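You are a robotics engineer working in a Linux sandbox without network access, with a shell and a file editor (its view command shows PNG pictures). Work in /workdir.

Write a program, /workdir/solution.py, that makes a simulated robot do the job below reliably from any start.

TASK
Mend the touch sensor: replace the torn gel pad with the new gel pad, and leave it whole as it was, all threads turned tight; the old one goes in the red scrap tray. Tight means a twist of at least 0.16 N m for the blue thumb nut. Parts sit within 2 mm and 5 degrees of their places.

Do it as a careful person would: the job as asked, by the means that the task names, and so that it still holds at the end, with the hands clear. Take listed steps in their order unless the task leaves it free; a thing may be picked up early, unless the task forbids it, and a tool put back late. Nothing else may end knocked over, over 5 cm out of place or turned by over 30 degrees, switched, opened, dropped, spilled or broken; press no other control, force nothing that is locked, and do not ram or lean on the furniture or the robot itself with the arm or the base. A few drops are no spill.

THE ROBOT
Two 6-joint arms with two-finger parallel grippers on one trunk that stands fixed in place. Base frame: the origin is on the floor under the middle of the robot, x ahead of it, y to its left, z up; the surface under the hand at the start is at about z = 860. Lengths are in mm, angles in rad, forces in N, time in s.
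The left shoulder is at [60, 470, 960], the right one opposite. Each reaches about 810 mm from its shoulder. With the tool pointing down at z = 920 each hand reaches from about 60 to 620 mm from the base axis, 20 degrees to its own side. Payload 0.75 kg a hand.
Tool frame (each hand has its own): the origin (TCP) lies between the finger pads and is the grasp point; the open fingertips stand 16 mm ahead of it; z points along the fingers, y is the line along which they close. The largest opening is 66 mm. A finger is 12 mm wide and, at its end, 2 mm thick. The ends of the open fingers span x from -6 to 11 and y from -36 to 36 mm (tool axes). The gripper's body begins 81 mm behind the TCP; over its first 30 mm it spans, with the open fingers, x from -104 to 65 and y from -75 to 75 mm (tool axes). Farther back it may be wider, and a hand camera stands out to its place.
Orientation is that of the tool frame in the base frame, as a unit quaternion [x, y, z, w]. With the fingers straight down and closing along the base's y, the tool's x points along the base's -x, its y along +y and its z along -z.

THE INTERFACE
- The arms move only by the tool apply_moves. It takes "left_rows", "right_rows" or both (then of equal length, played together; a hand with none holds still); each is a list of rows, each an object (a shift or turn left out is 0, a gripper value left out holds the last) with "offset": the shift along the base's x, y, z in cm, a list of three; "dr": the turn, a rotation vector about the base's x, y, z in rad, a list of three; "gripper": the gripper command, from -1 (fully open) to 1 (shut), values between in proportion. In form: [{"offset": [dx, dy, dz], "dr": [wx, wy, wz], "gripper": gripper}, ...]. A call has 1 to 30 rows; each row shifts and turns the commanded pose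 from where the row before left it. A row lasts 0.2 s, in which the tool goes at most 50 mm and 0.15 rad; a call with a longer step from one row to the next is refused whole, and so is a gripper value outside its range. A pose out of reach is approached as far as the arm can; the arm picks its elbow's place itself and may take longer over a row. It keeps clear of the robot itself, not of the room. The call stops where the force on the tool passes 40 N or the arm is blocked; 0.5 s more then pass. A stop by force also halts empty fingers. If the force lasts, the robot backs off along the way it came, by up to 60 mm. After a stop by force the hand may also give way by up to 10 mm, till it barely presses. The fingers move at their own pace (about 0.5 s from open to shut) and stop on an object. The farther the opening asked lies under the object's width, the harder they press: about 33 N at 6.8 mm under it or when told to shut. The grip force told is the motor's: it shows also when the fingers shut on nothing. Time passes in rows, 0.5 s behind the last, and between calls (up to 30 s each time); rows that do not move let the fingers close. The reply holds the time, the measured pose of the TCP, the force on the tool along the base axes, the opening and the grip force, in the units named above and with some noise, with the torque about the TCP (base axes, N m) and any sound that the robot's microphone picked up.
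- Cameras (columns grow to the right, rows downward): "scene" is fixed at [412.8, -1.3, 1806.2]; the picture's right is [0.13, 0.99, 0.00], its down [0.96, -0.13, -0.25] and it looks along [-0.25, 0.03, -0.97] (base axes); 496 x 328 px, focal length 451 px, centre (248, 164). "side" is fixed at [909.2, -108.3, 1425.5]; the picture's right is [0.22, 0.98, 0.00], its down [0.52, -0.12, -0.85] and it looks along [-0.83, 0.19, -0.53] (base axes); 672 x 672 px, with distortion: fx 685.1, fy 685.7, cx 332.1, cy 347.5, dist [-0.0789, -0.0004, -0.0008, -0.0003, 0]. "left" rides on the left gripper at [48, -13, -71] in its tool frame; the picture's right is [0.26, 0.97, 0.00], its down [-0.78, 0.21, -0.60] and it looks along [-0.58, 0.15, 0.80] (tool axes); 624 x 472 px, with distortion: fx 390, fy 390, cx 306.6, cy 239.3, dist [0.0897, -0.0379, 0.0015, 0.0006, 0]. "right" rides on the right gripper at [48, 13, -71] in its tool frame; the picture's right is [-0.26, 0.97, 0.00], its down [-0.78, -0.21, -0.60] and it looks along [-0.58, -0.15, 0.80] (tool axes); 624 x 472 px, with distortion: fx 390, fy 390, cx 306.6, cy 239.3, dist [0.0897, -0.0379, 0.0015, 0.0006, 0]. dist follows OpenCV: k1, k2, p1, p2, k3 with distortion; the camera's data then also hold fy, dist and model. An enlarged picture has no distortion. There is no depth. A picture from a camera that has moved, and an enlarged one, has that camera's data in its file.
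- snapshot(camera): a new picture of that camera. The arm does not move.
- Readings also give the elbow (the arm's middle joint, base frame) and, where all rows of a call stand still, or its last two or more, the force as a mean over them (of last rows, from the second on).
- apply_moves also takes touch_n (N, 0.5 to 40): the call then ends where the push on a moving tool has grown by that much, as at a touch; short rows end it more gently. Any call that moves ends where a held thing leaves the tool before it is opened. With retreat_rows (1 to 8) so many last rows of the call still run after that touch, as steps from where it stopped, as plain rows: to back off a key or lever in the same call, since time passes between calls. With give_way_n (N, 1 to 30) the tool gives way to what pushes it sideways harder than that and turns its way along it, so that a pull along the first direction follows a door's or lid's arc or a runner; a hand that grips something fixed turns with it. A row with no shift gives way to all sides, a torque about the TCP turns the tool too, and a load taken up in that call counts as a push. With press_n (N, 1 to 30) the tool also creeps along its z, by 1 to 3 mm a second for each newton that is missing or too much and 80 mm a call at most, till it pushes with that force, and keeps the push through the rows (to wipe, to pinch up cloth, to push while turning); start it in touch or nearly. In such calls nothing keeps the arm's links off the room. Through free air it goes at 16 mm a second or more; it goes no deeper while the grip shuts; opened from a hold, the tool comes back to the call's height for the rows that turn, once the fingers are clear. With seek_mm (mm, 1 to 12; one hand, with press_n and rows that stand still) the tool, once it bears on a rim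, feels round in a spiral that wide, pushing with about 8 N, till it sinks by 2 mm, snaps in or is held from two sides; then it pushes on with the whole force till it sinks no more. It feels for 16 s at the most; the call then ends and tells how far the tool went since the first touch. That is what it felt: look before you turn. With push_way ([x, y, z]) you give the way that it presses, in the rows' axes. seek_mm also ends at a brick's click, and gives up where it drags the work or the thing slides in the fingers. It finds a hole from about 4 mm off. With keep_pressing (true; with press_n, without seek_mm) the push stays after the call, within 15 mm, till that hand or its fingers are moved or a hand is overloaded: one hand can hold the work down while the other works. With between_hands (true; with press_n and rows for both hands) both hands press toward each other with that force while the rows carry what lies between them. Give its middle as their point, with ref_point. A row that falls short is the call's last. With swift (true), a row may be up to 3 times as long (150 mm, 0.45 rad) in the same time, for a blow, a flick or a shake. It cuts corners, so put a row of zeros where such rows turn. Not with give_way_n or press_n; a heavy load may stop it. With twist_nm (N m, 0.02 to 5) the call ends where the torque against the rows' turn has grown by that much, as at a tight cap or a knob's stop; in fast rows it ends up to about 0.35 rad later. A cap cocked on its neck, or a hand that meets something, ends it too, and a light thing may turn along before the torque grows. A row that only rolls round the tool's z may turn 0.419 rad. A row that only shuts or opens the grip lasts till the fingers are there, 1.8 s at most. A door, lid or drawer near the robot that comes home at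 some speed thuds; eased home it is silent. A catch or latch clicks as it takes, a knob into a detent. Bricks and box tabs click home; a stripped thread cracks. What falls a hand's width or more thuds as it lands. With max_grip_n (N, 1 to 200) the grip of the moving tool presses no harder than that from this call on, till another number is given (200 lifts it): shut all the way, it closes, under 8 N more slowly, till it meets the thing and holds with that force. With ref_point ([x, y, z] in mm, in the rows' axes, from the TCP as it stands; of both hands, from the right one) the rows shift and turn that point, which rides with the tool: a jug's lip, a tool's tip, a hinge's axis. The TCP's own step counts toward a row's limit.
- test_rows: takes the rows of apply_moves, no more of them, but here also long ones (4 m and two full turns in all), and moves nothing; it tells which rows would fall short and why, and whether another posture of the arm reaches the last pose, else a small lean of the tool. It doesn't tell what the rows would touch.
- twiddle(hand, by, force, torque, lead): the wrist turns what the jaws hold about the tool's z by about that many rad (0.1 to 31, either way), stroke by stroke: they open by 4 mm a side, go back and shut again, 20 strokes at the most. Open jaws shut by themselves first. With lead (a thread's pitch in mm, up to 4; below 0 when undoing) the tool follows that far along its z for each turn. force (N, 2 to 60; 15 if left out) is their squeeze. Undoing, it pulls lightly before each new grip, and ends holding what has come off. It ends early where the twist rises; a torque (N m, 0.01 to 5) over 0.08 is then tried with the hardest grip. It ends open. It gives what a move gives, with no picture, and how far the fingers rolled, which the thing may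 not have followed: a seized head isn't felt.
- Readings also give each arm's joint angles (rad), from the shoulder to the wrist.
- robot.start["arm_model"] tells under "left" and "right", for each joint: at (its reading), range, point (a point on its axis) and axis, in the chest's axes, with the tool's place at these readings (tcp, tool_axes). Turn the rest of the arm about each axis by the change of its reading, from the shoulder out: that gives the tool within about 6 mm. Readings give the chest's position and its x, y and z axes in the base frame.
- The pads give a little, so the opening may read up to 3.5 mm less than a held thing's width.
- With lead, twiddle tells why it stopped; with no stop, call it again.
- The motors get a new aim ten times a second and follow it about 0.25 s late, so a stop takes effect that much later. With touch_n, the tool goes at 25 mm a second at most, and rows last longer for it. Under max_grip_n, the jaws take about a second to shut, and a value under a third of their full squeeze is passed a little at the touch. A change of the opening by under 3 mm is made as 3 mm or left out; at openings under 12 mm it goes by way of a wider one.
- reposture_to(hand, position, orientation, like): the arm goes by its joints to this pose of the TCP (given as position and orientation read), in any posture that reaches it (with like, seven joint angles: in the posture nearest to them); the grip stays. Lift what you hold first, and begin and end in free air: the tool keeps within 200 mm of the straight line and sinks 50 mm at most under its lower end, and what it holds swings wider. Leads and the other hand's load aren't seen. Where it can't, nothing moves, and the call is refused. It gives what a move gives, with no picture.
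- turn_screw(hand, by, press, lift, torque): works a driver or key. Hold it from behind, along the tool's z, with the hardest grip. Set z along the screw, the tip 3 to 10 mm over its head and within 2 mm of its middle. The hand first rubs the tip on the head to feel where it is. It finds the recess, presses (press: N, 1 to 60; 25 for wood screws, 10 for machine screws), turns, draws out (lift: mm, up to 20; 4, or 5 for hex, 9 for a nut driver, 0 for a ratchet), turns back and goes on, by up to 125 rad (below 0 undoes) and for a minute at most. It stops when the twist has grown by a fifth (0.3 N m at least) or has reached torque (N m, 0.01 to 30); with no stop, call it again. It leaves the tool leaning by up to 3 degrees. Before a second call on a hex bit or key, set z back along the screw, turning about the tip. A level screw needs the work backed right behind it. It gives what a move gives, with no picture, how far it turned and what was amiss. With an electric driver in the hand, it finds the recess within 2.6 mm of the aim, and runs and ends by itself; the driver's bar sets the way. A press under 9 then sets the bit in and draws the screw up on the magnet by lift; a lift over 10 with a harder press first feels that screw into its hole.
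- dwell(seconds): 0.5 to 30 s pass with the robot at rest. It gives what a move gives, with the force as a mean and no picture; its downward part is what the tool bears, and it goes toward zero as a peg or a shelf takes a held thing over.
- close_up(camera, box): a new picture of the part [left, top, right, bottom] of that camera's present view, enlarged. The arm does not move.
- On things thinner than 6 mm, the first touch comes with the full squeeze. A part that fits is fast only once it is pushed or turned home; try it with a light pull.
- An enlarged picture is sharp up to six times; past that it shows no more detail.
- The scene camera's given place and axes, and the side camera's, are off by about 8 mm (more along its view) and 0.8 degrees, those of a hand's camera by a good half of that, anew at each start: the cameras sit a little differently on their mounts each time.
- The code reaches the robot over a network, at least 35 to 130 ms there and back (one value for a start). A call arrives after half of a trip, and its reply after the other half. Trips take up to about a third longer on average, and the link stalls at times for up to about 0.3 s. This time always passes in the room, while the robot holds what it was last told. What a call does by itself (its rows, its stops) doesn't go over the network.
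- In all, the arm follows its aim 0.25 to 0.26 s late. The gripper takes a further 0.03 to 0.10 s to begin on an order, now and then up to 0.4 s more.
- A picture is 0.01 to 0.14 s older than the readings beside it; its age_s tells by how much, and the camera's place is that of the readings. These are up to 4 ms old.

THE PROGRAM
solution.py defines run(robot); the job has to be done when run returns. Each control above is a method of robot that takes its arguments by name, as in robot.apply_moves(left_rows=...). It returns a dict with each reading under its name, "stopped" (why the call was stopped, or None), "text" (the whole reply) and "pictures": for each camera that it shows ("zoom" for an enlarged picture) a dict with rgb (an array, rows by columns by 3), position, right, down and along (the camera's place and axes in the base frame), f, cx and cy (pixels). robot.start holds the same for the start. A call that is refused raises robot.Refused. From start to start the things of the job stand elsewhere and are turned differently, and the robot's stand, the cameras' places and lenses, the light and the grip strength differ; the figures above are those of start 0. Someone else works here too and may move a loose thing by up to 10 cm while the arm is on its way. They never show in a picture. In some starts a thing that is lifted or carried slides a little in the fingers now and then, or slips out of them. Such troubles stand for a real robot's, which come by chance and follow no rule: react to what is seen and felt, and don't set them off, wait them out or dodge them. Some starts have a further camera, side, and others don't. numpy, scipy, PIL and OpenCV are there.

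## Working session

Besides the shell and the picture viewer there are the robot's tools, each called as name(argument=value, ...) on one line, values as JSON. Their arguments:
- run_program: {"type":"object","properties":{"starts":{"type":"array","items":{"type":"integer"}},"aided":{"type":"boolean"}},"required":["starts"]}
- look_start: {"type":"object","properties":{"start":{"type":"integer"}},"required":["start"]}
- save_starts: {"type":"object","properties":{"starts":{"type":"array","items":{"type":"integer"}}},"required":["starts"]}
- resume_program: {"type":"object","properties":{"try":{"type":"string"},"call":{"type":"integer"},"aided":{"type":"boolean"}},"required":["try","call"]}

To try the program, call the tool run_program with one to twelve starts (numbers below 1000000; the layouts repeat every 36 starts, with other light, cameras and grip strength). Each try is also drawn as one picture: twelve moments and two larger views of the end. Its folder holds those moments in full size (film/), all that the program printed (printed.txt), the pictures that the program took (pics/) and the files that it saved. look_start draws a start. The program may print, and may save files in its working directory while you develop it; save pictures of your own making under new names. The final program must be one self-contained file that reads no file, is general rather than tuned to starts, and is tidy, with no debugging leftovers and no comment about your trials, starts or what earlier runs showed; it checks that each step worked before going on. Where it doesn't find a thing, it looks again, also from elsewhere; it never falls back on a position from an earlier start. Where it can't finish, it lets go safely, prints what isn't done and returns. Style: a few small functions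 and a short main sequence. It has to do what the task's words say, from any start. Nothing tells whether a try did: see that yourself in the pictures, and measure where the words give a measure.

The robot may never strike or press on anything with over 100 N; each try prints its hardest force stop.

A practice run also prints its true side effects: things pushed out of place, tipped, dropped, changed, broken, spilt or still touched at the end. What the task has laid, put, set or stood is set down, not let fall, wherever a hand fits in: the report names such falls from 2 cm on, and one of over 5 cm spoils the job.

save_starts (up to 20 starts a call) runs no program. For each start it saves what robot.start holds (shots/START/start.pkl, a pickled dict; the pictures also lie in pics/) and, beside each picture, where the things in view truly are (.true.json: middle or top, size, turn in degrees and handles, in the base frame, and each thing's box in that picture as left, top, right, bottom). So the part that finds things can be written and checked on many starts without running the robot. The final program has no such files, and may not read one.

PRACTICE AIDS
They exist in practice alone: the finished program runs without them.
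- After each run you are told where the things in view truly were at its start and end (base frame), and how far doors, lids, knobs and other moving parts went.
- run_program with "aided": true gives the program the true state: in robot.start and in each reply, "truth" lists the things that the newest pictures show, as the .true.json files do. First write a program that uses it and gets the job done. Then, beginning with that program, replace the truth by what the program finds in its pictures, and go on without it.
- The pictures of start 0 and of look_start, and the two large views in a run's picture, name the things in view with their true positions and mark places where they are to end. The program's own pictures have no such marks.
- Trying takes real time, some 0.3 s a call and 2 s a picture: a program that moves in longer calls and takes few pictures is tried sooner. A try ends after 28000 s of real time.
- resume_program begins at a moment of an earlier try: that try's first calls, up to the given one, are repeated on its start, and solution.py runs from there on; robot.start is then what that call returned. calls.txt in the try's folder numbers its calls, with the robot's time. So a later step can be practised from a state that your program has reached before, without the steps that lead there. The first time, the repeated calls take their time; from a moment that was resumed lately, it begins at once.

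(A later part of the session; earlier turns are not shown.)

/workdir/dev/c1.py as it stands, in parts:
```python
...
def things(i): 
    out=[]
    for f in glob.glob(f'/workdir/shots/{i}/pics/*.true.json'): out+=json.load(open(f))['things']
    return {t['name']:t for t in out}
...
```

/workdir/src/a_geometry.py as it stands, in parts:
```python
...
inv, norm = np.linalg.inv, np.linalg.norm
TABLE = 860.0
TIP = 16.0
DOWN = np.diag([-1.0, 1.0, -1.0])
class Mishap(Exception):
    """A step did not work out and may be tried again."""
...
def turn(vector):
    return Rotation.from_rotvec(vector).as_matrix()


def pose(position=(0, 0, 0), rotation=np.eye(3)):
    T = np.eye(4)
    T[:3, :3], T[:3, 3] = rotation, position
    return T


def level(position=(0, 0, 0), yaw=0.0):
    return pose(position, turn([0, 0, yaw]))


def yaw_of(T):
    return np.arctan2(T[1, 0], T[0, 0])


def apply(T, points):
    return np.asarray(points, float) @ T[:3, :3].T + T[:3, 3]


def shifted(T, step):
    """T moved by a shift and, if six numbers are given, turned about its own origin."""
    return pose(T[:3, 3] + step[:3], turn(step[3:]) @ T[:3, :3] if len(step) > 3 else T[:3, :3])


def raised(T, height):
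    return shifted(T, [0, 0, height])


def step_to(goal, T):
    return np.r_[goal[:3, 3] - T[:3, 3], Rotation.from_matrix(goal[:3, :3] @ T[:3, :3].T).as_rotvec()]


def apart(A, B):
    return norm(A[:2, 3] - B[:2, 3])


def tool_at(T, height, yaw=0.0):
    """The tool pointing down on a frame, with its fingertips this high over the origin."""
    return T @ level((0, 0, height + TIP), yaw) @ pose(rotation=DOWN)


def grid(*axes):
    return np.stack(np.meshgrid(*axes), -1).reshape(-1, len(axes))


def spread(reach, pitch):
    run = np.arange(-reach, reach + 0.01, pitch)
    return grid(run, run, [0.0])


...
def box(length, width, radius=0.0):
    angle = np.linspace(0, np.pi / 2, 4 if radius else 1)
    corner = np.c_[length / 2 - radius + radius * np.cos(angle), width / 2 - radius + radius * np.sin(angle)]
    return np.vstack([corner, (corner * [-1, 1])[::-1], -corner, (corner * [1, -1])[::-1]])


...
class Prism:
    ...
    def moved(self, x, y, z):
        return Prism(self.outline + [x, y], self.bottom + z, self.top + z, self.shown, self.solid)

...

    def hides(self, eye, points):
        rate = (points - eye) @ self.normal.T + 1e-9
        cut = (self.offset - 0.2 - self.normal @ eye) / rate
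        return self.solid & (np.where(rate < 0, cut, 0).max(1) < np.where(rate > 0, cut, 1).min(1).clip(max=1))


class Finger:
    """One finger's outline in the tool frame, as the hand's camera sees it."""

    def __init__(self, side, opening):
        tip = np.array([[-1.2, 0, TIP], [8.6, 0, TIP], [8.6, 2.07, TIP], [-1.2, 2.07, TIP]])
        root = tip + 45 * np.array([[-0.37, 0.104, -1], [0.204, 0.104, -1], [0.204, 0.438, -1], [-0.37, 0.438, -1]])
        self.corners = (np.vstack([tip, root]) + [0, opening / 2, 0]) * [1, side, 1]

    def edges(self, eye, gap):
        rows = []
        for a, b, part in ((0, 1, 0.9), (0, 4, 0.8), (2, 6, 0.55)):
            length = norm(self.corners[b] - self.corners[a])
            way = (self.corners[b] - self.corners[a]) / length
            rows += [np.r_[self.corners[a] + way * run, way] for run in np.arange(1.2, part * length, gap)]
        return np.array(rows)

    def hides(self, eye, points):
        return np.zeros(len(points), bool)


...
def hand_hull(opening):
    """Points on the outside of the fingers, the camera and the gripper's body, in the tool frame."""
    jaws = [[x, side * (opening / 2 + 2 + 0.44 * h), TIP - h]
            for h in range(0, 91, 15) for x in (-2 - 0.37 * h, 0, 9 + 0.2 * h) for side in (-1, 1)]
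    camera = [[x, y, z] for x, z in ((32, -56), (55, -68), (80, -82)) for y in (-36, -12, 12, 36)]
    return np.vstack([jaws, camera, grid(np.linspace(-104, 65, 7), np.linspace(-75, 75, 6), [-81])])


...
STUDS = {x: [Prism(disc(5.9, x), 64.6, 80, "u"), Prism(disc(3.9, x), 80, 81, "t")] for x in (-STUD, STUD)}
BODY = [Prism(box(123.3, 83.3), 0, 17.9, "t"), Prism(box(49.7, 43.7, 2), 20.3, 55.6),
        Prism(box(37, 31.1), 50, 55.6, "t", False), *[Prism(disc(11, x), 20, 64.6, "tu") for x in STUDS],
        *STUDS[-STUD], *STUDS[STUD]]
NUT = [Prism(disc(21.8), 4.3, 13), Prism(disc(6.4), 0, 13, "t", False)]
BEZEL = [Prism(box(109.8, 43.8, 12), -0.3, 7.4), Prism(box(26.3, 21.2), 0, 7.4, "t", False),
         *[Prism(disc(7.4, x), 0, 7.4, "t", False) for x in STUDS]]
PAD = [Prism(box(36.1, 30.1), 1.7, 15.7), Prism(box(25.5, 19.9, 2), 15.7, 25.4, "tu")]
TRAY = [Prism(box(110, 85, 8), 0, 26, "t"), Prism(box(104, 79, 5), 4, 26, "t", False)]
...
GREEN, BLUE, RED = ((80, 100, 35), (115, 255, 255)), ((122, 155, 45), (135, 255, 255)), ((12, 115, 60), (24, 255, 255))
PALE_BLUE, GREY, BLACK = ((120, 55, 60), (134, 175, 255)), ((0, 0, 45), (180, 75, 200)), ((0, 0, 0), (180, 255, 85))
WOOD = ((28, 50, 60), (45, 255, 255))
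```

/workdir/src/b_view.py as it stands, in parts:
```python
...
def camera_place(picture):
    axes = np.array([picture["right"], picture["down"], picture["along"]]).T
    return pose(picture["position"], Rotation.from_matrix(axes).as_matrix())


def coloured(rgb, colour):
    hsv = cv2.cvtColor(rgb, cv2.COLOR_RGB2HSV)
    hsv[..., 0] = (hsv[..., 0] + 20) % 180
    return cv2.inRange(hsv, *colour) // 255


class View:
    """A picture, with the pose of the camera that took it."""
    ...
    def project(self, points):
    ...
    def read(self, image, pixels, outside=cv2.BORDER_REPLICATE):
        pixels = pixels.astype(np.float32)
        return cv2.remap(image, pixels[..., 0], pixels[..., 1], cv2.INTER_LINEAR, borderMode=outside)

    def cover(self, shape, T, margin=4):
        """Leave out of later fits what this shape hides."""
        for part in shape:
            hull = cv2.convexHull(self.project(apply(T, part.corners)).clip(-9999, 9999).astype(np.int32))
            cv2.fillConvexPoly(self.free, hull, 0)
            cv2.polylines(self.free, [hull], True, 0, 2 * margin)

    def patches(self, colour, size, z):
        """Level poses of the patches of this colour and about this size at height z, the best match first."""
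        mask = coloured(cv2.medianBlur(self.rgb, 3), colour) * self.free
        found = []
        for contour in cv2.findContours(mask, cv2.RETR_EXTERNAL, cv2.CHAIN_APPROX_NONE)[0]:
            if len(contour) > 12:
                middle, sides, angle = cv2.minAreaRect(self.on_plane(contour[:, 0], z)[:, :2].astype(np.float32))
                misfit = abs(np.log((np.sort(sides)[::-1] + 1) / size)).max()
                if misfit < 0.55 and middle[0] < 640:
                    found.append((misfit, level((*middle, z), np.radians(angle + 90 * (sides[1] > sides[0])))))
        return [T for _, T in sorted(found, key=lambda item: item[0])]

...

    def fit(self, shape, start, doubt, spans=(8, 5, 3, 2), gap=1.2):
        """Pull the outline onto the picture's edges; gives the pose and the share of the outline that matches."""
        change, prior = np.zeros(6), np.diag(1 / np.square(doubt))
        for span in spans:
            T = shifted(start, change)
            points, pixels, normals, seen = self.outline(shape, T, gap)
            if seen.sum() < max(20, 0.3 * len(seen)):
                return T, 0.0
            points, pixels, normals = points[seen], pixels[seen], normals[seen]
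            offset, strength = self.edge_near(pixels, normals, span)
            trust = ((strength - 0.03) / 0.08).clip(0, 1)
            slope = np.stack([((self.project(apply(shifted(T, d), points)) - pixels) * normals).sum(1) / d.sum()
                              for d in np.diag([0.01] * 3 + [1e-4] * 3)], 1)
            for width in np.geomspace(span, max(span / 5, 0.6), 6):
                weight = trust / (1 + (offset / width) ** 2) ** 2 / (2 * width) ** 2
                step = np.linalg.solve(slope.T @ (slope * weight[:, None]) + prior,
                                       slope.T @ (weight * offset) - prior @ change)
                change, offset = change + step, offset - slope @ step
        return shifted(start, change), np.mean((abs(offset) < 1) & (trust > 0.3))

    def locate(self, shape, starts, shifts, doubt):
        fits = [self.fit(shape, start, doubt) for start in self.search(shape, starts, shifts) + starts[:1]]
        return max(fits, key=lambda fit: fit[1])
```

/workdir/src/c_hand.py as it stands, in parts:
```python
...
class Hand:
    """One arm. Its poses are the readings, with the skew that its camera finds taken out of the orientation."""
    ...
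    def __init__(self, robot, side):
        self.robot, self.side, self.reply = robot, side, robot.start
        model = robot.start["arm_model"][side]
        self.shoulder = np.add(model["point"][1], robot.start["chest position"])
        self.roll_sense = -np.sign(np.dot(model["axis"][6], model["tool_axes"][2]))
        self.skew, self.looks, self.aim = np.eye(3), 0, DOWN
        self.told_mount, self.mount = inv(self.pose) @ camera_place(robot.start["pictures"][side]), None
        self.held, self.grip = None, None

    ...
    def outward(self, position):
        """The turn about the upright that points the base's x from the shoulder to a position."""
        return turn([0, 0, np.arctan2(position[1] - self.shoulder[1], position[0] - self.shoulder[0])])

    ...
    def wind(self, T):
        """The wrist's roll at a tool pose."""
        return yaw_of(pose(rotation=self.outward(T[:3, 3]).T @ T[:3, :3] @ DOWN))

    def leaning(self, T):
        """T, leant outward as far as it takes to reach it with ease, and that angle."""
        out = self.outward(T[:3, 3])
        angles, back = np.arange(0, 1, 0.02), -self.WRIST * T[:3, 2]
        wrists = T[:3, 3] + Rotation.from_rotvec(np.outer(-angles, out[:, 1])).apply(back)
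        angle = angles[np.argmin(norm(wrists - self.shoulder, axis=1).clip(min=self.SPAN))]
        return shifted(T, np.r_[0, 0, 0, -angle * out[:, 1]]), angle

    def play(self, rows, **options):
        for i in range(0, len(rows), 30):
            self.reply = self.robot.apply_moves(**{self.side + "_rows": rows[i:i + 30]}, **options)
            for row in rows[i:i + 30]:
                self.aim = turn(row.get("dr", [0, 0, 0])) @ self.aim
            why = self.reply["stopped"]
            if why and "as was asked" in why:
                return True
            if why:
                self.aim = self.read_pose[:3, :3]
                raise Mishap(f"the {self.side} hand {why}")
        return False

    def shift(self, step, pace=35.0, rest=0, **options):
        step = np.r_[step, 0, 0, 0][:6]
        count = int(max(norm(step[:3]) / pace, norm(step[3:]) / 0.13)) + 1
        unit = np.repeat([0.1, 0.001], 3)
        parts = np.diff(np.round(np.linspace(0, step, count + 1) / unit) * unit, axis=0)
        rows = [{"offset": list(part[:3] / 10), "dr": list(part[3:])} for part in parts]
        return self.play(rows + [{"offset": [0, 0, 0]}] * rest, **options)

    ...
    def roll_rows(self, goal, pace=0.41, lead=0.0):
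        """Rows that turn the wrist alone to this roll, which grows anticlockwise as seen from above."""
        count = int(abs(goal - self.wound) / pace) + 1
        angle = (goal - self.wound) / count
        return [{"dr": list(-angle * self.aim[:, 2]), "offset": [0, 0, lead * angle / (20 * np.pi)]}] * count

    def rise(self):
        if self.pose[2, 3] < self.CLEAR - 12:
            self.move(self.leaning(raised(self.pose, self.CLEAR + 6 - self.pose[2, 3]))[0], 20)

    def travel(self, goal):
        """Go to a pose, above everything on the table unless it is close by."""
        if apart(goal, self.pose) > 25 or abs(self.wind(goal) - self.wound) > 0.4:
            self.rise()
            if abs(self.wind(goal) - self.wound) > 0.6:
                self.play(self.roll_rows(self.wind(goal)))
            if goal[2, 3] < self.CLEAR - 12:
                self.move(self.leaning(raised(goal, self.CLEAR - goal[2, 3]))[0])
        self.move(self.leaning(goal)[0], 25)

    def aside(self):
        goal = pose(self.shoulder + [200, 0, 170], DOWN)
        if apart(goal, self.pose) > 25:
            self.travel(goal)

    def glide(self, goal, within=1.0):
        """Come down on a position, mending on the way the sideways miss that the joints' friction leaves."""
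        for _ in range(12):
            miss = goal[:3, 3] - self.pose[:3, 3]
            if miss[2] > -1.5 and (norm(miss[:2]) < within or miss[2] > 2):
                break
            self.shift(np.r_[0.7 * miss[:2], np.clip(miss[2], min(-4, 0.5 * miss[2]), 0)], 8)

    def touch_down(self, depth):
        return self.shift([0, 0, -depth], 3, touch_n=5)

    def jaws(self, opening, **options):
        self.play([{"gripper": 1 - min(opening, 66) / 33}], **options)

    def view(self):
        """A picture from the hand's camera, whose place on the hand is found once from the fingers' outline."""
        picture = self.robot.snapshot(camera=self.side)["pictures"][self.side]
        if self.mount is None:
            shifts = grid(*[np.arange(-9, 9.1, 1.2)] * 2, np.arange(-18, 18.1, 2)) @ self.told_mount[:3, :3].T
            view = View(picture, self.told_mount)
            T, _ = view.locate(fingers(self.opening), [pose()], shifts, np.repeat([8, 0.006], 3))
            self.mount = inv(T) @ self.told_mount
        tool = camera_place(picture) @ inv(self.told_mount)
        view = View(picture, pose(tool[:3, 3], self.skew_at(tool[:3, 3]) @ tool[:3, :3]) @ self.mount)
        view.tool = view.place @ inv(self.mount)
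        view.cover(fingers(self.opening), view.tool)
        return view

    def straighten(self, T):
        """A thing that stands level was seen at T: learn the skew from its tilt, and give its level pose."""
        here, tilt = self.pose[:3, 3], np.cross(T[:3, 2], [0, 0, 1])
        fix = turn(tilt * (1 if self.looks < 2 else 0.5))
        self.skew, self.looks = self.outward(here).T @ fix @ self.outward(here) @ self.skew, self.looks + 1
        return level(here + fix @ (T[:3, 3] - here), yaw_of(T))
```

View /workdir/t.png

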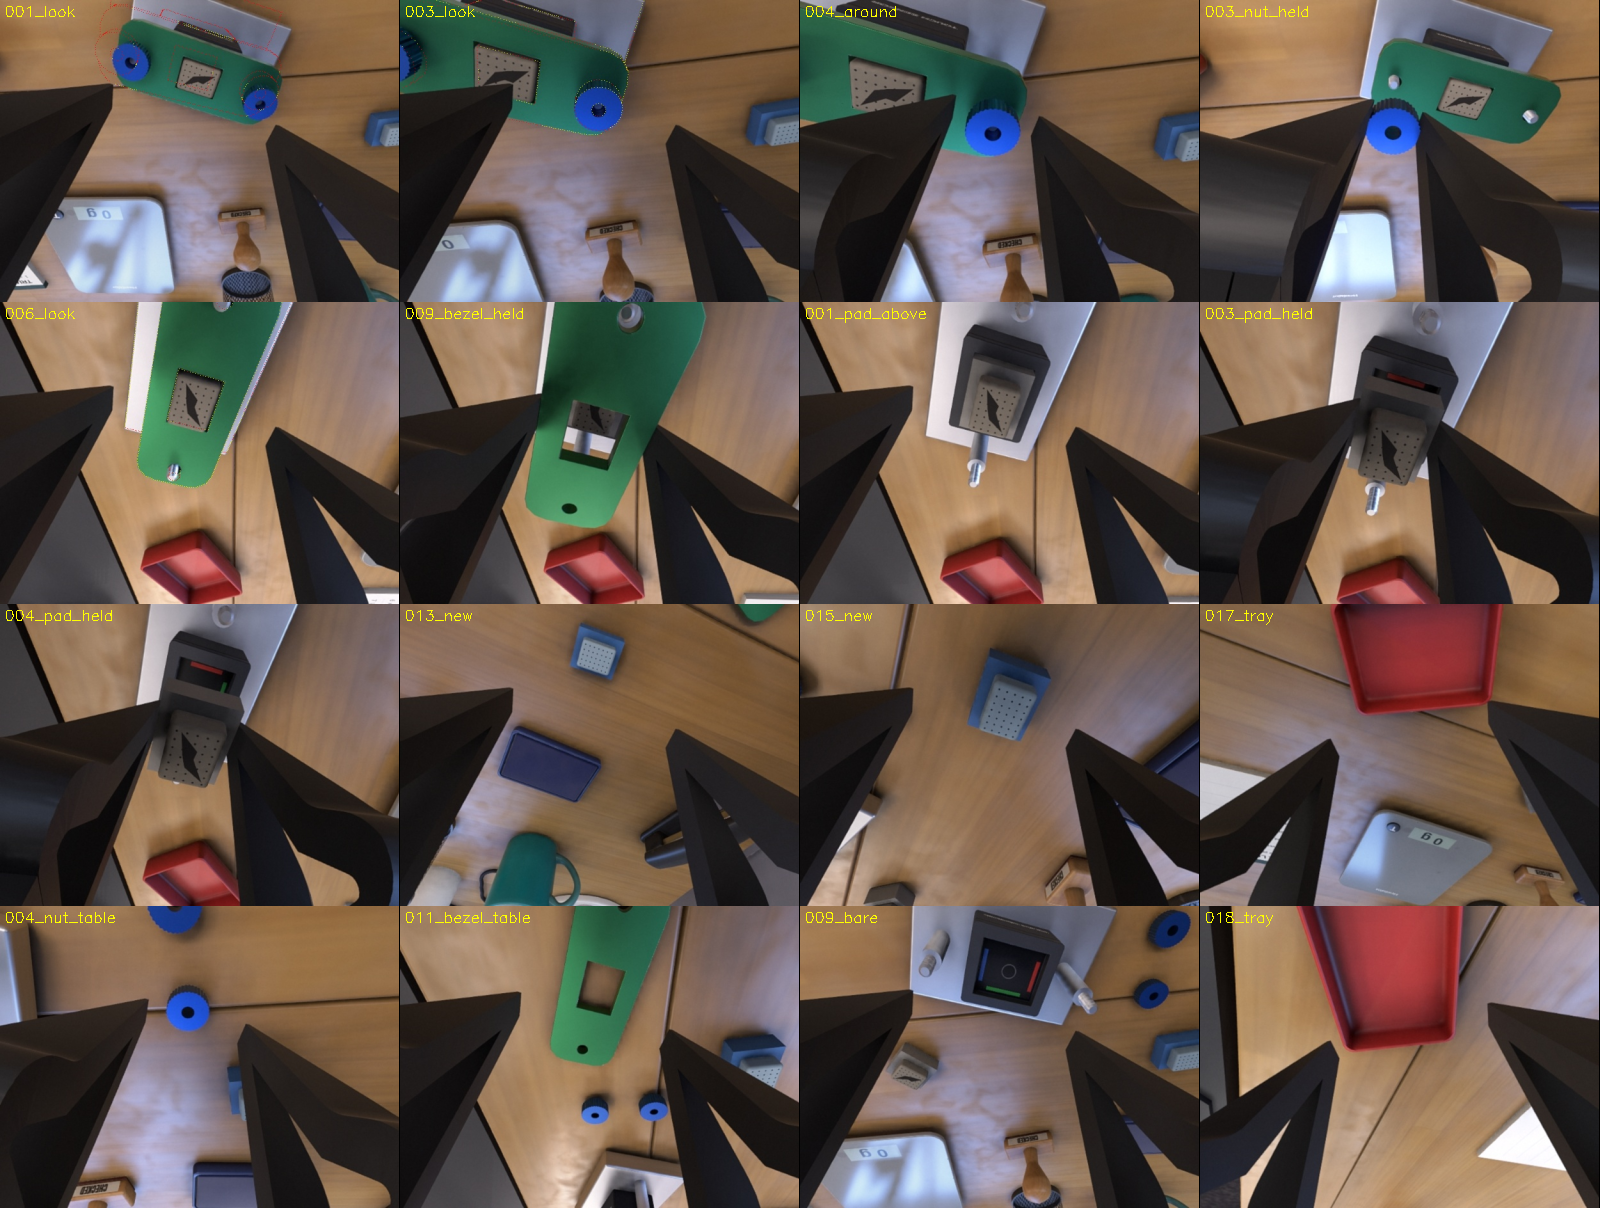

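```bash
cd /workdir; python3 - <<'EOF'
import re
p='src/a_geometry.py'; s=open(p).read()
s=s.replace('''    def hides(self, eye, points):
        rate =''','''    def depth(self, points, margin):
        return (self.offset + margin - points @ self.normal.T).min(1).clip(min=0).sum()

    def hides(self, eye, points):
        rate =''')
s=s.replace('''    """One finger's outline in the tool frame, as the hand's camera sees it."""
''','''    """One finger's outline in the tool frame, as the hand's camera sees it."""
    solid = True
''')
open(p,'w').write(s)

p='src/b_view.py'; s=open(p).read()
old=s[s.index('    def cover('):s.index('    def patches(')]
s=s.replace(old,'''    def region(self, points):
        hull = cv2.convexHull(self.project(points).clip(-9999, 9999).astype(np.int32))
        return cv2.fillConvexPoly(np.zeros_like(self.free), hull, 1)

    def cover(self, shape, T, margin=3):
        """Leave out of later fits what this shape hides; through its holes the view stays free."""
        hidden = np.zeros_like(self.free)
        for part in shape:
            corners = apply(T, part.corners)
            if part.solid:
                hidden |= self.region(corners)
            else:
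                hidden &= 1 - np.minimum(*map(self.region, np.split(corners, 2)))
        self.free &= 1 - cv2.dilate(hidden, np.ones((2 * margin + 1,) * 2))

''')
s=s.replace("spans=(8, 5, 3, 2)","spans=(12, 8, 5, 3, 2)")
open(p,'w').write(s)

p='src/c_hand.py'; s=open(p).read()
old=s[s.index('    def leaning('):s.index('    def play(')]
s=s.replace(old,'''    def distance(self, T):
        return norm(T[:2, 3] - self.shoulder[:2])

    def leaning(self, T, pivot=None):
        """T, leant outward about a pivot as far as it takes to reach it with ease."""
        pivot = (T if pivot is None else pivot)[:3, 3]
        leans = Rotation.from_rotvec(np.outer(np.arange(0, -0.8, -0.02), self.outward(pivot)[:, 1]))
        wrists = pivot + leans.apply(apply(T, [0, 0, -self.WRIST]) - pivot)
        lean = leans[np.argmin(norm(wrists - self.shoulder, axis=1).clip(min=self.SPAN))].as_matrix()
        return pose(pivot + lean @ (T[:3, 3] - pivot), lean @ T[:3, :3])

''')
s=s.replace("self.leaning(raised(self.pose, self.CLEAR + 6 - self.pose[2, 3]))[0]","self.leaning(raised(self.pose, self.CLEAR + 6 - self.pose[2, 3]))")
s=s.replace("self.leaning(raised(goal, self.CLEAR - goal[2, 3]))[0]","self.leaning(raised(goal, self.CLEAR - goal[2, 3]))").replace("self.leaning(goal)[0]","self.leaning(goal)")
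old=s[s.index('    def touch_down('):s.index('    def jaws(')]
s=s.replace(old,'''    def touch_down(self, goal):
        """Lower the tool till it touches, and tell how far above the goal it stays."""
        for _ in range(3):
            self.shift([0, 0, goal[2, 3] - self.pose[2, 3] - 18], 3, touch_n=5)
            if self.pose[2, 3] < goal[2, 3] + 3:
                break
        return self.pose[2, 3] - goal[2, 3]

''')
s=s.replace('''    def view(self):''','''    def shut_on(self, thing, force=200):
        self.jaws(0, max_grip_n=force)
        if not self.feels(thing):
            raise Mishap(f"the fingers missed the {thing.name}")

    def feels(self, thing):
        return any(-4.5 < self.opening - width < 2.5 for _, width in thing.grips)

    def view(self):''')
old=s[s.index('    def straighten('):]
s=s.replace(old,'''    def straighten(self, T, trust):
        """A thing that stands level was seen at T: learn the skew from its tilt, and give its level pose."""
        here, fix = self.pose[:3, 3], turn(trust * np.cross(T[:3, 2], [0, 0, 1]))
        self.skew = self.outward(here).T @ fix @ self.outward(here) @ self.skew
        return level(here + fix @ (T[:3, 3] - here), yaw_of(T))
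''')
s=s.replace("self.skew, self.looks, self.aim = np.eye(3), 0, DOWN","self.skew, self.aim = np.eye(3), DOWN")
open(p,'w').write(s)
EOF
cat > src/d_bench.py <<'EOF'


# ---------------------------------------------------------------- the things on the table

class Thing:
    """`face` is the colour, size and height of the face that it is known by; the fingertips go `hold` above its foot."""

    def __init__(self, name, shape, face, hold=0.0, widths=(), seat=None, fitted=False):
        self.name, self.shape, self.face, self.hold, self.seat, self.fitted = name, shape, face, hold, seat, fitted
        self.grips = [(np.pi * (k / len(widths) + half), width) for k, width in enumerate(widths) for half in (0, 1)]
        self.place, self.lost, self.turns = None, False, 0.0


class Bench:
    """What is known of the things and of the free room between them."""
    CORNER, CELL, CELLS = np.array([100.0, -700.0]), 4.0, (160, 350)

    def __init__(self, robot):
        self.robot, self.hands = robot, [Hand(robot, "left"), Hand(robot, "right")]
        self.sensor = Thing("sensor", BODY, (GREY, (123, 83), 18), 28, [44])
        self.tray = Thing("tray", TRAY, (RED, (110, 85), 20))
        self.bezel = Thing("bezel", BEZEL, (GREEN, (110, 44), 7), 2.5, [44], (0, 0, 66), True)
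        self.nuts = [Thing("nut", NUT, (BLUE, (23, 23), 11), 5, [22, 22], (x, 0, 74), True) for x in STUDS]
        self.old = Thing("torn pad", PAD, (DULL, (38, 32), 16), 10.5, [30, 36], (0, 0, 50), True)
        self.new = Thing("new pad", PAD, (PALE_BLUE, (38, 32), 13), 10.5, [30, 36], (0, 0, 50))
        self.things = [self.sensor, self.tray, self.bezel, *self.nuts, self.old, self.new]
        self.hand, self.room, self.pulled = None, None, np.zeros(3)

    def standing(self):
        return [thing for thing in self.things if not thing.fitted and all(hand.held is not thing for hand in self.hands)]

    def shape(self, thing):
        fitted = [part for part in self.things if part.fitted and thing is self.sensor]
        return thing.shape + [prism.moved(*part.seat) for part in fitted for prism in part.shape]

    def put(self, thing, T):
        """Note a thing's place; of its two like ends, each keeps its name."""
        if thing.place is not None and T[:3, 0] @ thing.place[:3, 0] < 0:
            T = T @ level(yaw=np.pi)
        thing.place, thing.lost = T, False
        for part in self.things:
            if part.fitted and self.sensor.place is not None:
                part.place = self.sensor.place @ level(part.seat)

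    def spot(self, view, thing):
        """Places where the thing's colour shows and no other thing is known to be."""
        colour, size, z = thing.face
        if thing is self.sensor and self.bezel.fitted:
            colour, size, z = GREEN, self.bezel.face[1], 73
        others = [other.place for other in self.standing() if other not in (thing, self.tray) and other.shape is thing.shape
                  and other.place is not None and not other.lost]
        places = [raised(T, -z) for T in view.patches(colour, size, TABLE + z)]
        return [T for T in places if all(apart(T, other) > 25 for other in others)
                and (thing.place is None or apart(T, thing.place) < 350)][:3]

    def outlooks(self):
        """Views of the whole table: from above with the arms out of the way, and then from the hands."""
        for hand in self.hands:
            hand.aside()
        picture = self.robot.snapshot(camera="scene")["pictures"]["scene"]
        yield View(picture, camera_place(picture))
        for hand in self.hands:
            for angle in np.sign(hand.shoulder[1]) * np.array([-1.1, -0.6, 0]):
                hand.travel(level(hand.shoulder, angle) @ pose((260, 0, 150), DOWN))
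                yield hand.view()

    def survey(self):
        """Find the things whose place is not known, and map the clear wood round them."""
        for count, view in enumerate(self.outlooks()):
            for thing in self.standing():
                places = self.spot(view, thing) if thing.place is None or thing.lost else []
                if places:
                    self.put(thing, places[0])
            if count == 0:
                self.map_room(view)
            missing = [thing.name for thing in self.standing() if thing.place is None or thing.lost]
            if not missing:
                return
        raise Mishap(f"the {missing[0]} is not to be seen")

    def map_room(self, view):
        for thing in self.standing():
            for T in self.spot(view, thing)[:1]:
                view.cover([prism for prism in self.shape(thing) if prism.solid], T, 6)
        x, y = (self.CORNER[k] + self.CELL * np.arange(self.CELLS[k]) for k in (0, 1))
        pixels = view.project(grid(x, y, [TABLE])).reshape(len(y), len(x), 2)
        top = view.read(cv2.medianBlur(view.rgb, 5), pixels, cv2.BORDER_CONSTANT)
        rough = cv2.morphologyEx(np.log(top[..., 1] + np.float32(15)), cv2.MORPH_GRADIENT, np.ones((2, 2))) > 0.12
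        taken = (rough | (coloured(top, WOOD) == 0)) * view.read(view.free, pixels)
        clear = cv2.blur(taken.astype(np.float32), (7, 7)) < 0.3
        self.room = cv2.distanceTransform(clear.astype(np.uint8), cv2.DIST_L2, 5).T * self.CELL

    def crowding(self, points, spared=(), margin=14.0):
        """How far these points reach into the space round other things."""
        cells = ((points[:, :2] - self.CORNER) / self.CELL).astype(int).clip(0, np.subtract(self.CELLS, 1))
        clutter = ((margin - self.room[tuple(cells.T)]).clip(min=0) * (points[:, 2] < TABLE + 60)).sum()
        return clutter + sum(prism.depth(apply(inv(thing.place), points), margin) for thing in self.standing()
                             if thing not in spared for prism in self.shape(thing) if prism.solid)

    def least_crowded(self, options, points_of, spared=()):
        """The first option that is clear, or else the clearest."""
        costs = []
        for option in options:
            costs.append(self.crowding(points_of(option), spared))
            if costs[-1] == 0:
                break
        return options[int(np.argmin(costs))]

    def sight(self, hand, thing, wide=False):
        """Measure a thing's place, and that of what the hand holds, in a new picture from the hand."""
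        view = hand.view()
        if hand.held:
            slides = grid(np.arange(-6, 6.1, 1.5), [-1.5, 0, 1.5], np.arange(-6, 6.1, 3)) @ view.tool[:3, :3].T
            T, match = view.locate(hand.held.shape, [view.tool @ hand.grip], slides, np.repeat([5, 0.03], 3))
            if match < MATCH:
                raise Mishap(f"the {hand.held.name} is not seen in the fingers")
            hand.grip = inv(view.tool) @ T
            view.cover(hand.held.shape, T)
        shape, doubt = self.shape(thing), np.repeat([15, 0.08] if wide else [4, 0.012], 3) + [0, 0, 0, 0, 0, 0.05]
        shifts, yaws = (spread(27, 3), (0, -0.1, 0.1)) if wide else (spread(6, 1.5), (0,))
        T, match = view.locate(shape, [thing.place @ level(yaw=yaw) for yaw in yaws], shifts, doubt)
        if match < MATCH and wide:
            starts = [place @ level(yaw=yaw) for place in self.spot(view, thing) for yaw in (*yaws, np.pi / 2)]
            T, match = view.locate(shape, starts, spread(12, 3), doubt) if starts else (T, match)
        if match < MATCH:
            thing.lost = wide
            raise Mishap(f"the {thing.name} is not where it was")
        self.put(thing, hand.straighten(T, min(1.0, thing.face[1][0] / 110)))
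        return view

    def look_over(self, hand, thing):
        """Look down on a thing from above everything, and follow it if it has been moved."""
        for other in self.hands:
            if other is not hand:
                other.aside()
        for _ in range(3):
            before = thing.place
            looks = [tool_at(before, 135, yaw) @ pose((25, 0, 0)) for yaw in (np.pi / 2, -np.pi / 2)]
            hand.travel(hand.leaning(min(looks, key=lambda T: abs(hand.wind(T))), before))
            self.sight(hand, thing, wide=True)
            if apart(before, thing.place) < 35:
                return
EOF
cat > src/e_job.py <<'EOF'


# ---------------------------------------------------------------- picking and placing

def corners(thing, T):
    return apply(T, np.vstack([prism.corners for prism in thing.shape] + [np.zeros((1, 3))]))


def reach_round(bench, hand, thing):
    """Bring the open fingers down on both sides of a thing."""
    whole = bench.sensor if thing.fitted else thing
    hand.rise()
    hand.jaws(66)
    bench.look_over(hand, whole)

    def tool(height, grip):
        return hand.leaning(tool_at(thing.place, height, grip[0]), raised(thing.place, thing.hold))

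    grips = sorted(thing.grips, key=lambda grip: abs(hand.wind(tool(0, grip))) + (grip[1] - thing.grips[0][1]) / 3)
    grip = bench.least_crowded(grips, lambda grip: apply(tool(thing.hold, grip), hand_hull(grip[1] + 14)), [whole])
    for _ in range(2):
        hover = tool(max(prism.top for prism in bench.shape(thing)) + 14, grip)
        hand.travel(hover)
        bench.sight(hand, whole)
        if apart(hand.pose, tool(hover[2, 3] - thing.place[2, 3] - TIP, grip)) < 6:
            break
    hand.jaws(grip[1] + (22 if thing is bench.sensor else 13))
    hand.glide(tool(thing.hold, grip))
    hand.shift([0, 0, 4])


def lift(hand, thing):
    hand.shut_on(thing)
    hand.held, hand.grip, thing.fitted = thing, inv(hand.pose) @ thing.place, False
    hand.shift([0, 0, 35], 5)
    if not hand.feels(thing):
        raise Mishap(f"the {thing.name} slipped")


def take(bench, hand, thing):
    if hand.held is not thing:
        reach_round(bench, hand, thing)
        lift(hand, thing)


def let_go(hand):
    thing, hand.held = hand.held, None
    thing.place = level((hand.pose @ hand.grip)[:3, 3], yaw_of(hand.pose @ hand.grip))
    hand.jaws(hand.opening + 13)
    hand.shift(-35 * hand.pose[:3, 2], 8)
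    hand.jaws(66)


def carrying(hand, position, wind):
    """The tool's pose that sets the held thing down at a position."""
    T = pose(position, hand.outward(position) @ turn([0, 0, wind]) @ DOWN)
    T = shifted(T, position - (T @ hand.grip)[:3, 3])
    T = hand.leaning(T, pose(position))
    return raised(T, position[2] - corners(hand.held, T @ hand.grip)[:, 2].min())


def load(hand, T):
    """Points on the hand and on what it holds, with the tool at T."""
    return np.vstack([apply(T, hand_hull(hand.opening + 13)), corners(hand.held, T @ hand.grip)])


def set_down(bench, hand, T):
    thing = hand.held
    hand.travel(raised(T, 14))
    hand.glide(raised(T, 10), 3)
    if hand.touch_down(T) > 12:
        raise Mishap(f"something is in the way of the {thing.name}")
    let_go(hand)
    bench.sight(hand, thing, wide=True)


def park(bench, hand, taker):
    """Set the held thing down on clear table, where the taker reaches it."""
    def cost(spot):
        T = pose(spot)
        return 3 * max(taker.distance(T), 500) + max(hand.distance(T), 500) + 0.1 * apart(T, bench.sensor.place)

    def points_of(option):
        pick = taker.leaning(pose(option[0] + [0, 0, hand.held.hold + TIP], taker.outward(option[0]) @ DOWN))
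        return np.vstack([load(hand, carrying(hand, *option)), apply(pick, hand_hull(50))])

    spots = sorted(grid(np.arange(200, 560, 12), np.arange(-480, 481, 12), [TABLE - 2]), key=cost)
    spots = [spot for spot in spots if bench.crowding(spot[None] + [0, 0, 5], margin=35) == 0][:300]
    option = bench.least_crowded([(spot, wind) for spot in spots for wind in (0, -0.8, 0.8)], points_of)
    set_down(bench, hand, carrying(hand, *option))


def fetch(bench, hand, thing, reach):
    """Take a thing; one that lies farther off than reach is first set down nearer, by the hand that gets at it."""
    if hand.held is not thing and hand.distance(thing.place) > reach:
        giver = min(bench.hands, key=lambda other: (other.held is not thing, other.distance(thing.place)))
        take(bench, giver, thing)
        park(bench, giver, hand)
    take(bench, hand, thing)


def offer(bench, part, entry):
    """Hold a part a little over the rim that it has to pass, `entry` above its seat; gives the tool's seated pose."""
    hand = bench.hand
    bench.look_over(hand, bench.sensor)

    def seated(yaw):
        return bench.sensor.place @ level(part.seat, yaw) @ inv(hand.grip)

    if part in bench.nuts:
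        yaws = [side - yaw_of(pose(rotation=DOWN @ inv(hand.grip)[:3, :3].T)) * 0 - yaw_of(inv(hand.grip) @ pose(rotation=DOWN))
                for side in (-np.pi / 2, np.pi / 2)]
        yaw = max(yaws, key=lambda yaw: (hand.wind(seated(yaw)) + 3.6) % (2 * np.pi))
    else:
        yaw = min((0, np.pi), key=lambda yaw: abs(hand.wind(seated(yaw))))
    hand.travel(raised(seated(yaw), entry + 28))
    for gap in (16, 4, 2):
        bench.sight(hand, bench.sensor)
        if gap == 2 and apart(hand.pose, seated(yaw)) < 0.7:
            break
        hand.shift(step_to(seated(yaw), hand.pose) * [0, 0, 0, 1, 1, 1])
        hand.glide(raised(seated(yaw), entry + gap), 0.6)
    return seated(yaw)


def fit(bench, part, entry):
    """Put a pad or the bezel in its place on the sensor."""
    hand = bench.hand
    fetch(bench, hand, part, 550)
    goal = offer(bench, part, entry)
    if hand.touch_down(goal) > 2.5:
        hand.shift([0, 0, 0], press_n=8, seek_mm=4)
    if hand.pose[2, 3] > goal[2, 3] + 2.5:
        raise Mishap(f"the {part.name} does not go in")
    let_go(hand)
    part.fitted = True
    bench.sight(hand, bench.sensor)


# ---------------------------------------------------------------- the nuts

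def regrip(hand, nut, roll):
    hand.jaws(33)
    hand.play(hand.roll_rows(roll))
    hand.shut_on(nut)


def stroke(hand, nut, roll, pace=0.41, **options):
    """Turn the gripped nut with the wrist, and tell whether its twist ended that."""
    before = hand.wound
    stopped = hand.play(hand.roll_rows(roll, pace, PITCH), **options)
    nut.turns += (hand.wound - before) / (2 * np.pi)
    return stopped


def comes_off(hand, nut):
    """Lift with the weakest grip: a free nut comes along, a threaded one lets the fingers slide off."""
    here = hand.pose
    hand.shut_on(nut, 2)
    try:
        hand.shift([0, 0, 22], 3)
    except Mishap:
        pass
    if hand.feels(nut) and hand.pose[2, 3] > here[2, 3] + 12:
        hand.shut_on(nut)
        return True
    hand.jaws(35, max_grip_n=200)
    hand.glide(here)
    hand.shift([0, 0, 4])
    return False


def undo(bench, nut):
    hand = bench.hand
    if nut.fitted:
        reach_round(bench, hand, nut)
        while nut.turns < THREAD + 0.3 or not comes_off(hand, nut):
            if nut.turns > 2 * THREAD:
                raise Mishap("the nut does not come off")
            regrip(hand, nut, -ROLL)
            stroke(hand, nut, ROLL)
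        hand.held, hand.grip, nut.fitted = nut, inv(tool_at(pose(), nut.hold)), False
    if hand.held:
        park(bench, hand, hand)


def start_nut(bench, nut):
    """Set a nut on its stud, catch the thread and run the nut most of the way down."""
    hand = bench.hand
    fetch(bench, hand, nut, 550)
    goal = raised(offer(bench, nut, THREAD + 1), THREAD)
    hand.touch_down(goal)
    nut.turns = THREAD
    stroke(hand, nut, -ROLL, 0.2, press_n=3)
    if comes_off(hand, nut):
        raise Mishap("the nut has not caught the thread")
    hand.held, nut.fitted = None, True
    while nut.turns > 1.5:
        regrip(hand, nut, ROLL)
        if stroke(hand, nut, -ROLL, twist_nm=0.1):
            break
    hand.jaws(35)


def tighten(bench, nut):
    hand = bench.hand
    reach_round(bench, hand, nut)
    for _ in range(8):
        regrip(hand, nut, ROLL)
        if stroke(hand, nut, -ROLL, 0.2, twist_nm=0.08):
            break
    regrip(hand, nut, 0.6)
    tight = stroke(hand, nut, -1.0, 0.04, twist_nm=TIGHT)
    hand.jaws(35)
    if not tight:
        raise Mishap("the nut does not tighten")


# ---------------------------------------------------------------- the job

def slide_sensor(bench, step):
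    """Slide the sensor over the table by its housing."""
    hand = bench.hand
    reach_round(bench, hand, bench.sensor)
    hand.shut_on(bench.sensor)
    start, told, gone = hand.pose, np.zeros(3), np.zeros(3)
    for _ in range(4):
        if norm(step - gone) > 8:
            hand.shift(step - gone, 8)
            told, gone = told + step - gone, (hand.pose - start)[:3, 3] * [1, 1, 0]
    hand.shift(gone - told, 8)
    hand.jaws(66)
    bench.pulled = bench.pulled + gone
    bench.put(bench.sensor, shifted(bench.sensor.place, gone))
    hand.rise()


def sweep(bench, step):
    foot = np.vstack([np.c_[box(125, 85) * k, np.full(4, 10)] for k in grid([0, 0.5, 1], [0, 0.5, 1])])
    return np.vstack([apply(shifted(bench.sensor.place, part * step), foot) for part in (0.5, 0.75, 1)])


def far_stud(hand, T):
    return max(hand.distance(T @ level((x, 0, 0))) for x in STUDS)


def pull_near(bench):
    """Choose the hand for the work, and pull the sensor toward it if it can't stand upright over both nuts."""
    sensor = bench.sensor
    hand = bench.hand = bench.hand or min(bench.hands, key=lambda hand: far_stud(hand, sensor.place))
    bench.look_over(hand, sensor)
    if far_stud(hand, sensor.place) > 538:
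        steps = [step for step in sorted(spread(180, 6), key=norm) if far_stud(hand, shifted(sensor.place, step)) < 515]
        slide_sensor(bench, bench.least_crowded(steps, lambda step: sweep(bench, step), [sensor]))


def push_back(bench):
    if norm(bench.pulled) > 25:
        slide_sensor(bench, bench.pulled * (12 / norm(bench.pulled) - 1))


def open_bezel(bench):
    if bench.bezel.fitted:
        take(bench, bench.hand, bench.bezel)
    if bench.hand.held:
        park(bench, bench.hand, bench.hand)


def scrap(bench):
    tray, pad = bench.tray, bench.old
    hand = min(bench.hands, key=lambda hand: hand.distance(tray.place) - 1000 * (hand is bench.hand and hand.distance(tray.place) < 650))
    fetch(bench, hand, pad, 550 if pad.fitted else 620)
    bench.look_over(hand, tray)
    options = [carrying(hand, tray.place[:3, 3] + [0, 0, 4], wind) for wind in (0, -0.8, 0.8, -1.6, 1.6)]
    set_down(bench, hand, bench.least_crowded(options, lambda T: load(hand, T), [tray]))
    if np.any(abs(inv(tray.place) @ pad.place)[:3, 3] > [45, 35, 12]):
        raise Mishap("the torn pad is not in the tray")


def recover(bench):
    """After a mishap: note what has left the fingers, get clear, and find what is lost."""
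    for hand in bench.hands:
        hand.reply = bench.robot.dwell(seconds=0.5)
        if hand.held and not hand.feels(hand.held):
            hand.held.place, hand.held.lost, hand.held = level((*hand.pose[:2, 3], TABLE)), True, None
        if not hand.held:
            hand.jaws(hand.opening + 13, max_grip_n=200)
        hand.rise()
    if any(thing.lost for thing in bench.things):
        bench.survey()


def attempt(bench, step):
    for count in range(5):
        try:
            if count:
                recover(bench)
            step()
            return True
        except (Mishap, bench.robot.Refused) as trouble:
            print("Trouble:", trouble)
    return False


def plan(bench):
    first, second = bench.nuts
    return [("find the things", bench.survey),
            ("bring the sensor within reach", lambda: pull_near(bench)),
            ("undo the first nut", lambda: undo(bench, first)),
            ("undo the second nut", lambda: undo(bench, second)),
            ("take the bezel off", lambda: open_bezel(bench)),
            ("put the torn pad in the tray", lambda: scrap(bench)),
            ("fit the new pad", lambda: fit(bench, bench.new, 5.6)),
            ("put the bezel on", lambda: fit(bench, bench.bezel, 15)),
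            ("put the first nut on", lambda: start_nut(bench, first)),
            ("put the second nut on", lambda: start_nut(bench, second)),
            ("tighten the second nut", lambda: tighten(bench, second)),
            ("tighten the first nut", lambda: tighten(bench, first)),
            ("put the sensor back", lambda: push_back(bench))]


def run(robot):
    bench = Bench(robot)
    steps = plan(bench)
    while steps and attempt(bench, steps[0][1]):
        steps.pop(0)
    print("Not done: " + "; ".join(name for name, _ in steps) if steps else "The sensor is mended.")
    for hand in bench.hands:
        hand.aside()
EOF
python3 - <<'EOF'
import cv2,numpy as np
for f,pts in (('runs/013_start0/006_old_table.jpg',None),):
    im=cv2.imread('/workdir/'+f); cv2.imwrite('/workdir/t.png',im)
EOF
ls runs/013_start0/film runs/013_start0/pics | head -40; cat runs/013_start0/calls.txt | head -20
```

```text
runs/013_start0/film:
00_220s.png
01_232s.png
02_244s.png
03_259s.png
04_274s.png
05_290s.png
06_290s.png
07_307s.png
08_323s.png
09_340s.png
10_359s.png
11_370s.png

runs/013_start0/pics:
267_left.json
267_left.png
277_left.json
277_left.png
280_left.json
280_left.png
282_left.json
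282_left.png
283_zoom.json
283_zoom.png
290_left.json
290_left.png
295_left.json
295_left.png
297_left.json
297_left.png
299_left.json
299_left.png
301_left.json
301_left.png
303_left.json
303_left.png
304_zoom.json
304_zoom.png
307_left.json
1 3.8 s apply_moves
2 6.3 s apply_moves
3 6.4 s snapshot
4 7.5 s apply_moves
5 8.6 s apply_moves
6 8.7 s snapshot
7 10.2 s apply_moves
8 10.2 s snapshot
9 11.3 s apply_moves
10 12.0 s apply_moves
11 12.8 s apply_moves
12 13.6 s apply_moves
13 14.3 s apply_moves
14 15.1 s apply_moves
15 15.1 s snapshot
16 17.5 s apply_moves
17 18.4 s apply_moves
18 19.5 s apply_moves
19 20.5 s apply_moves
20 21.5 s apply_moves
```

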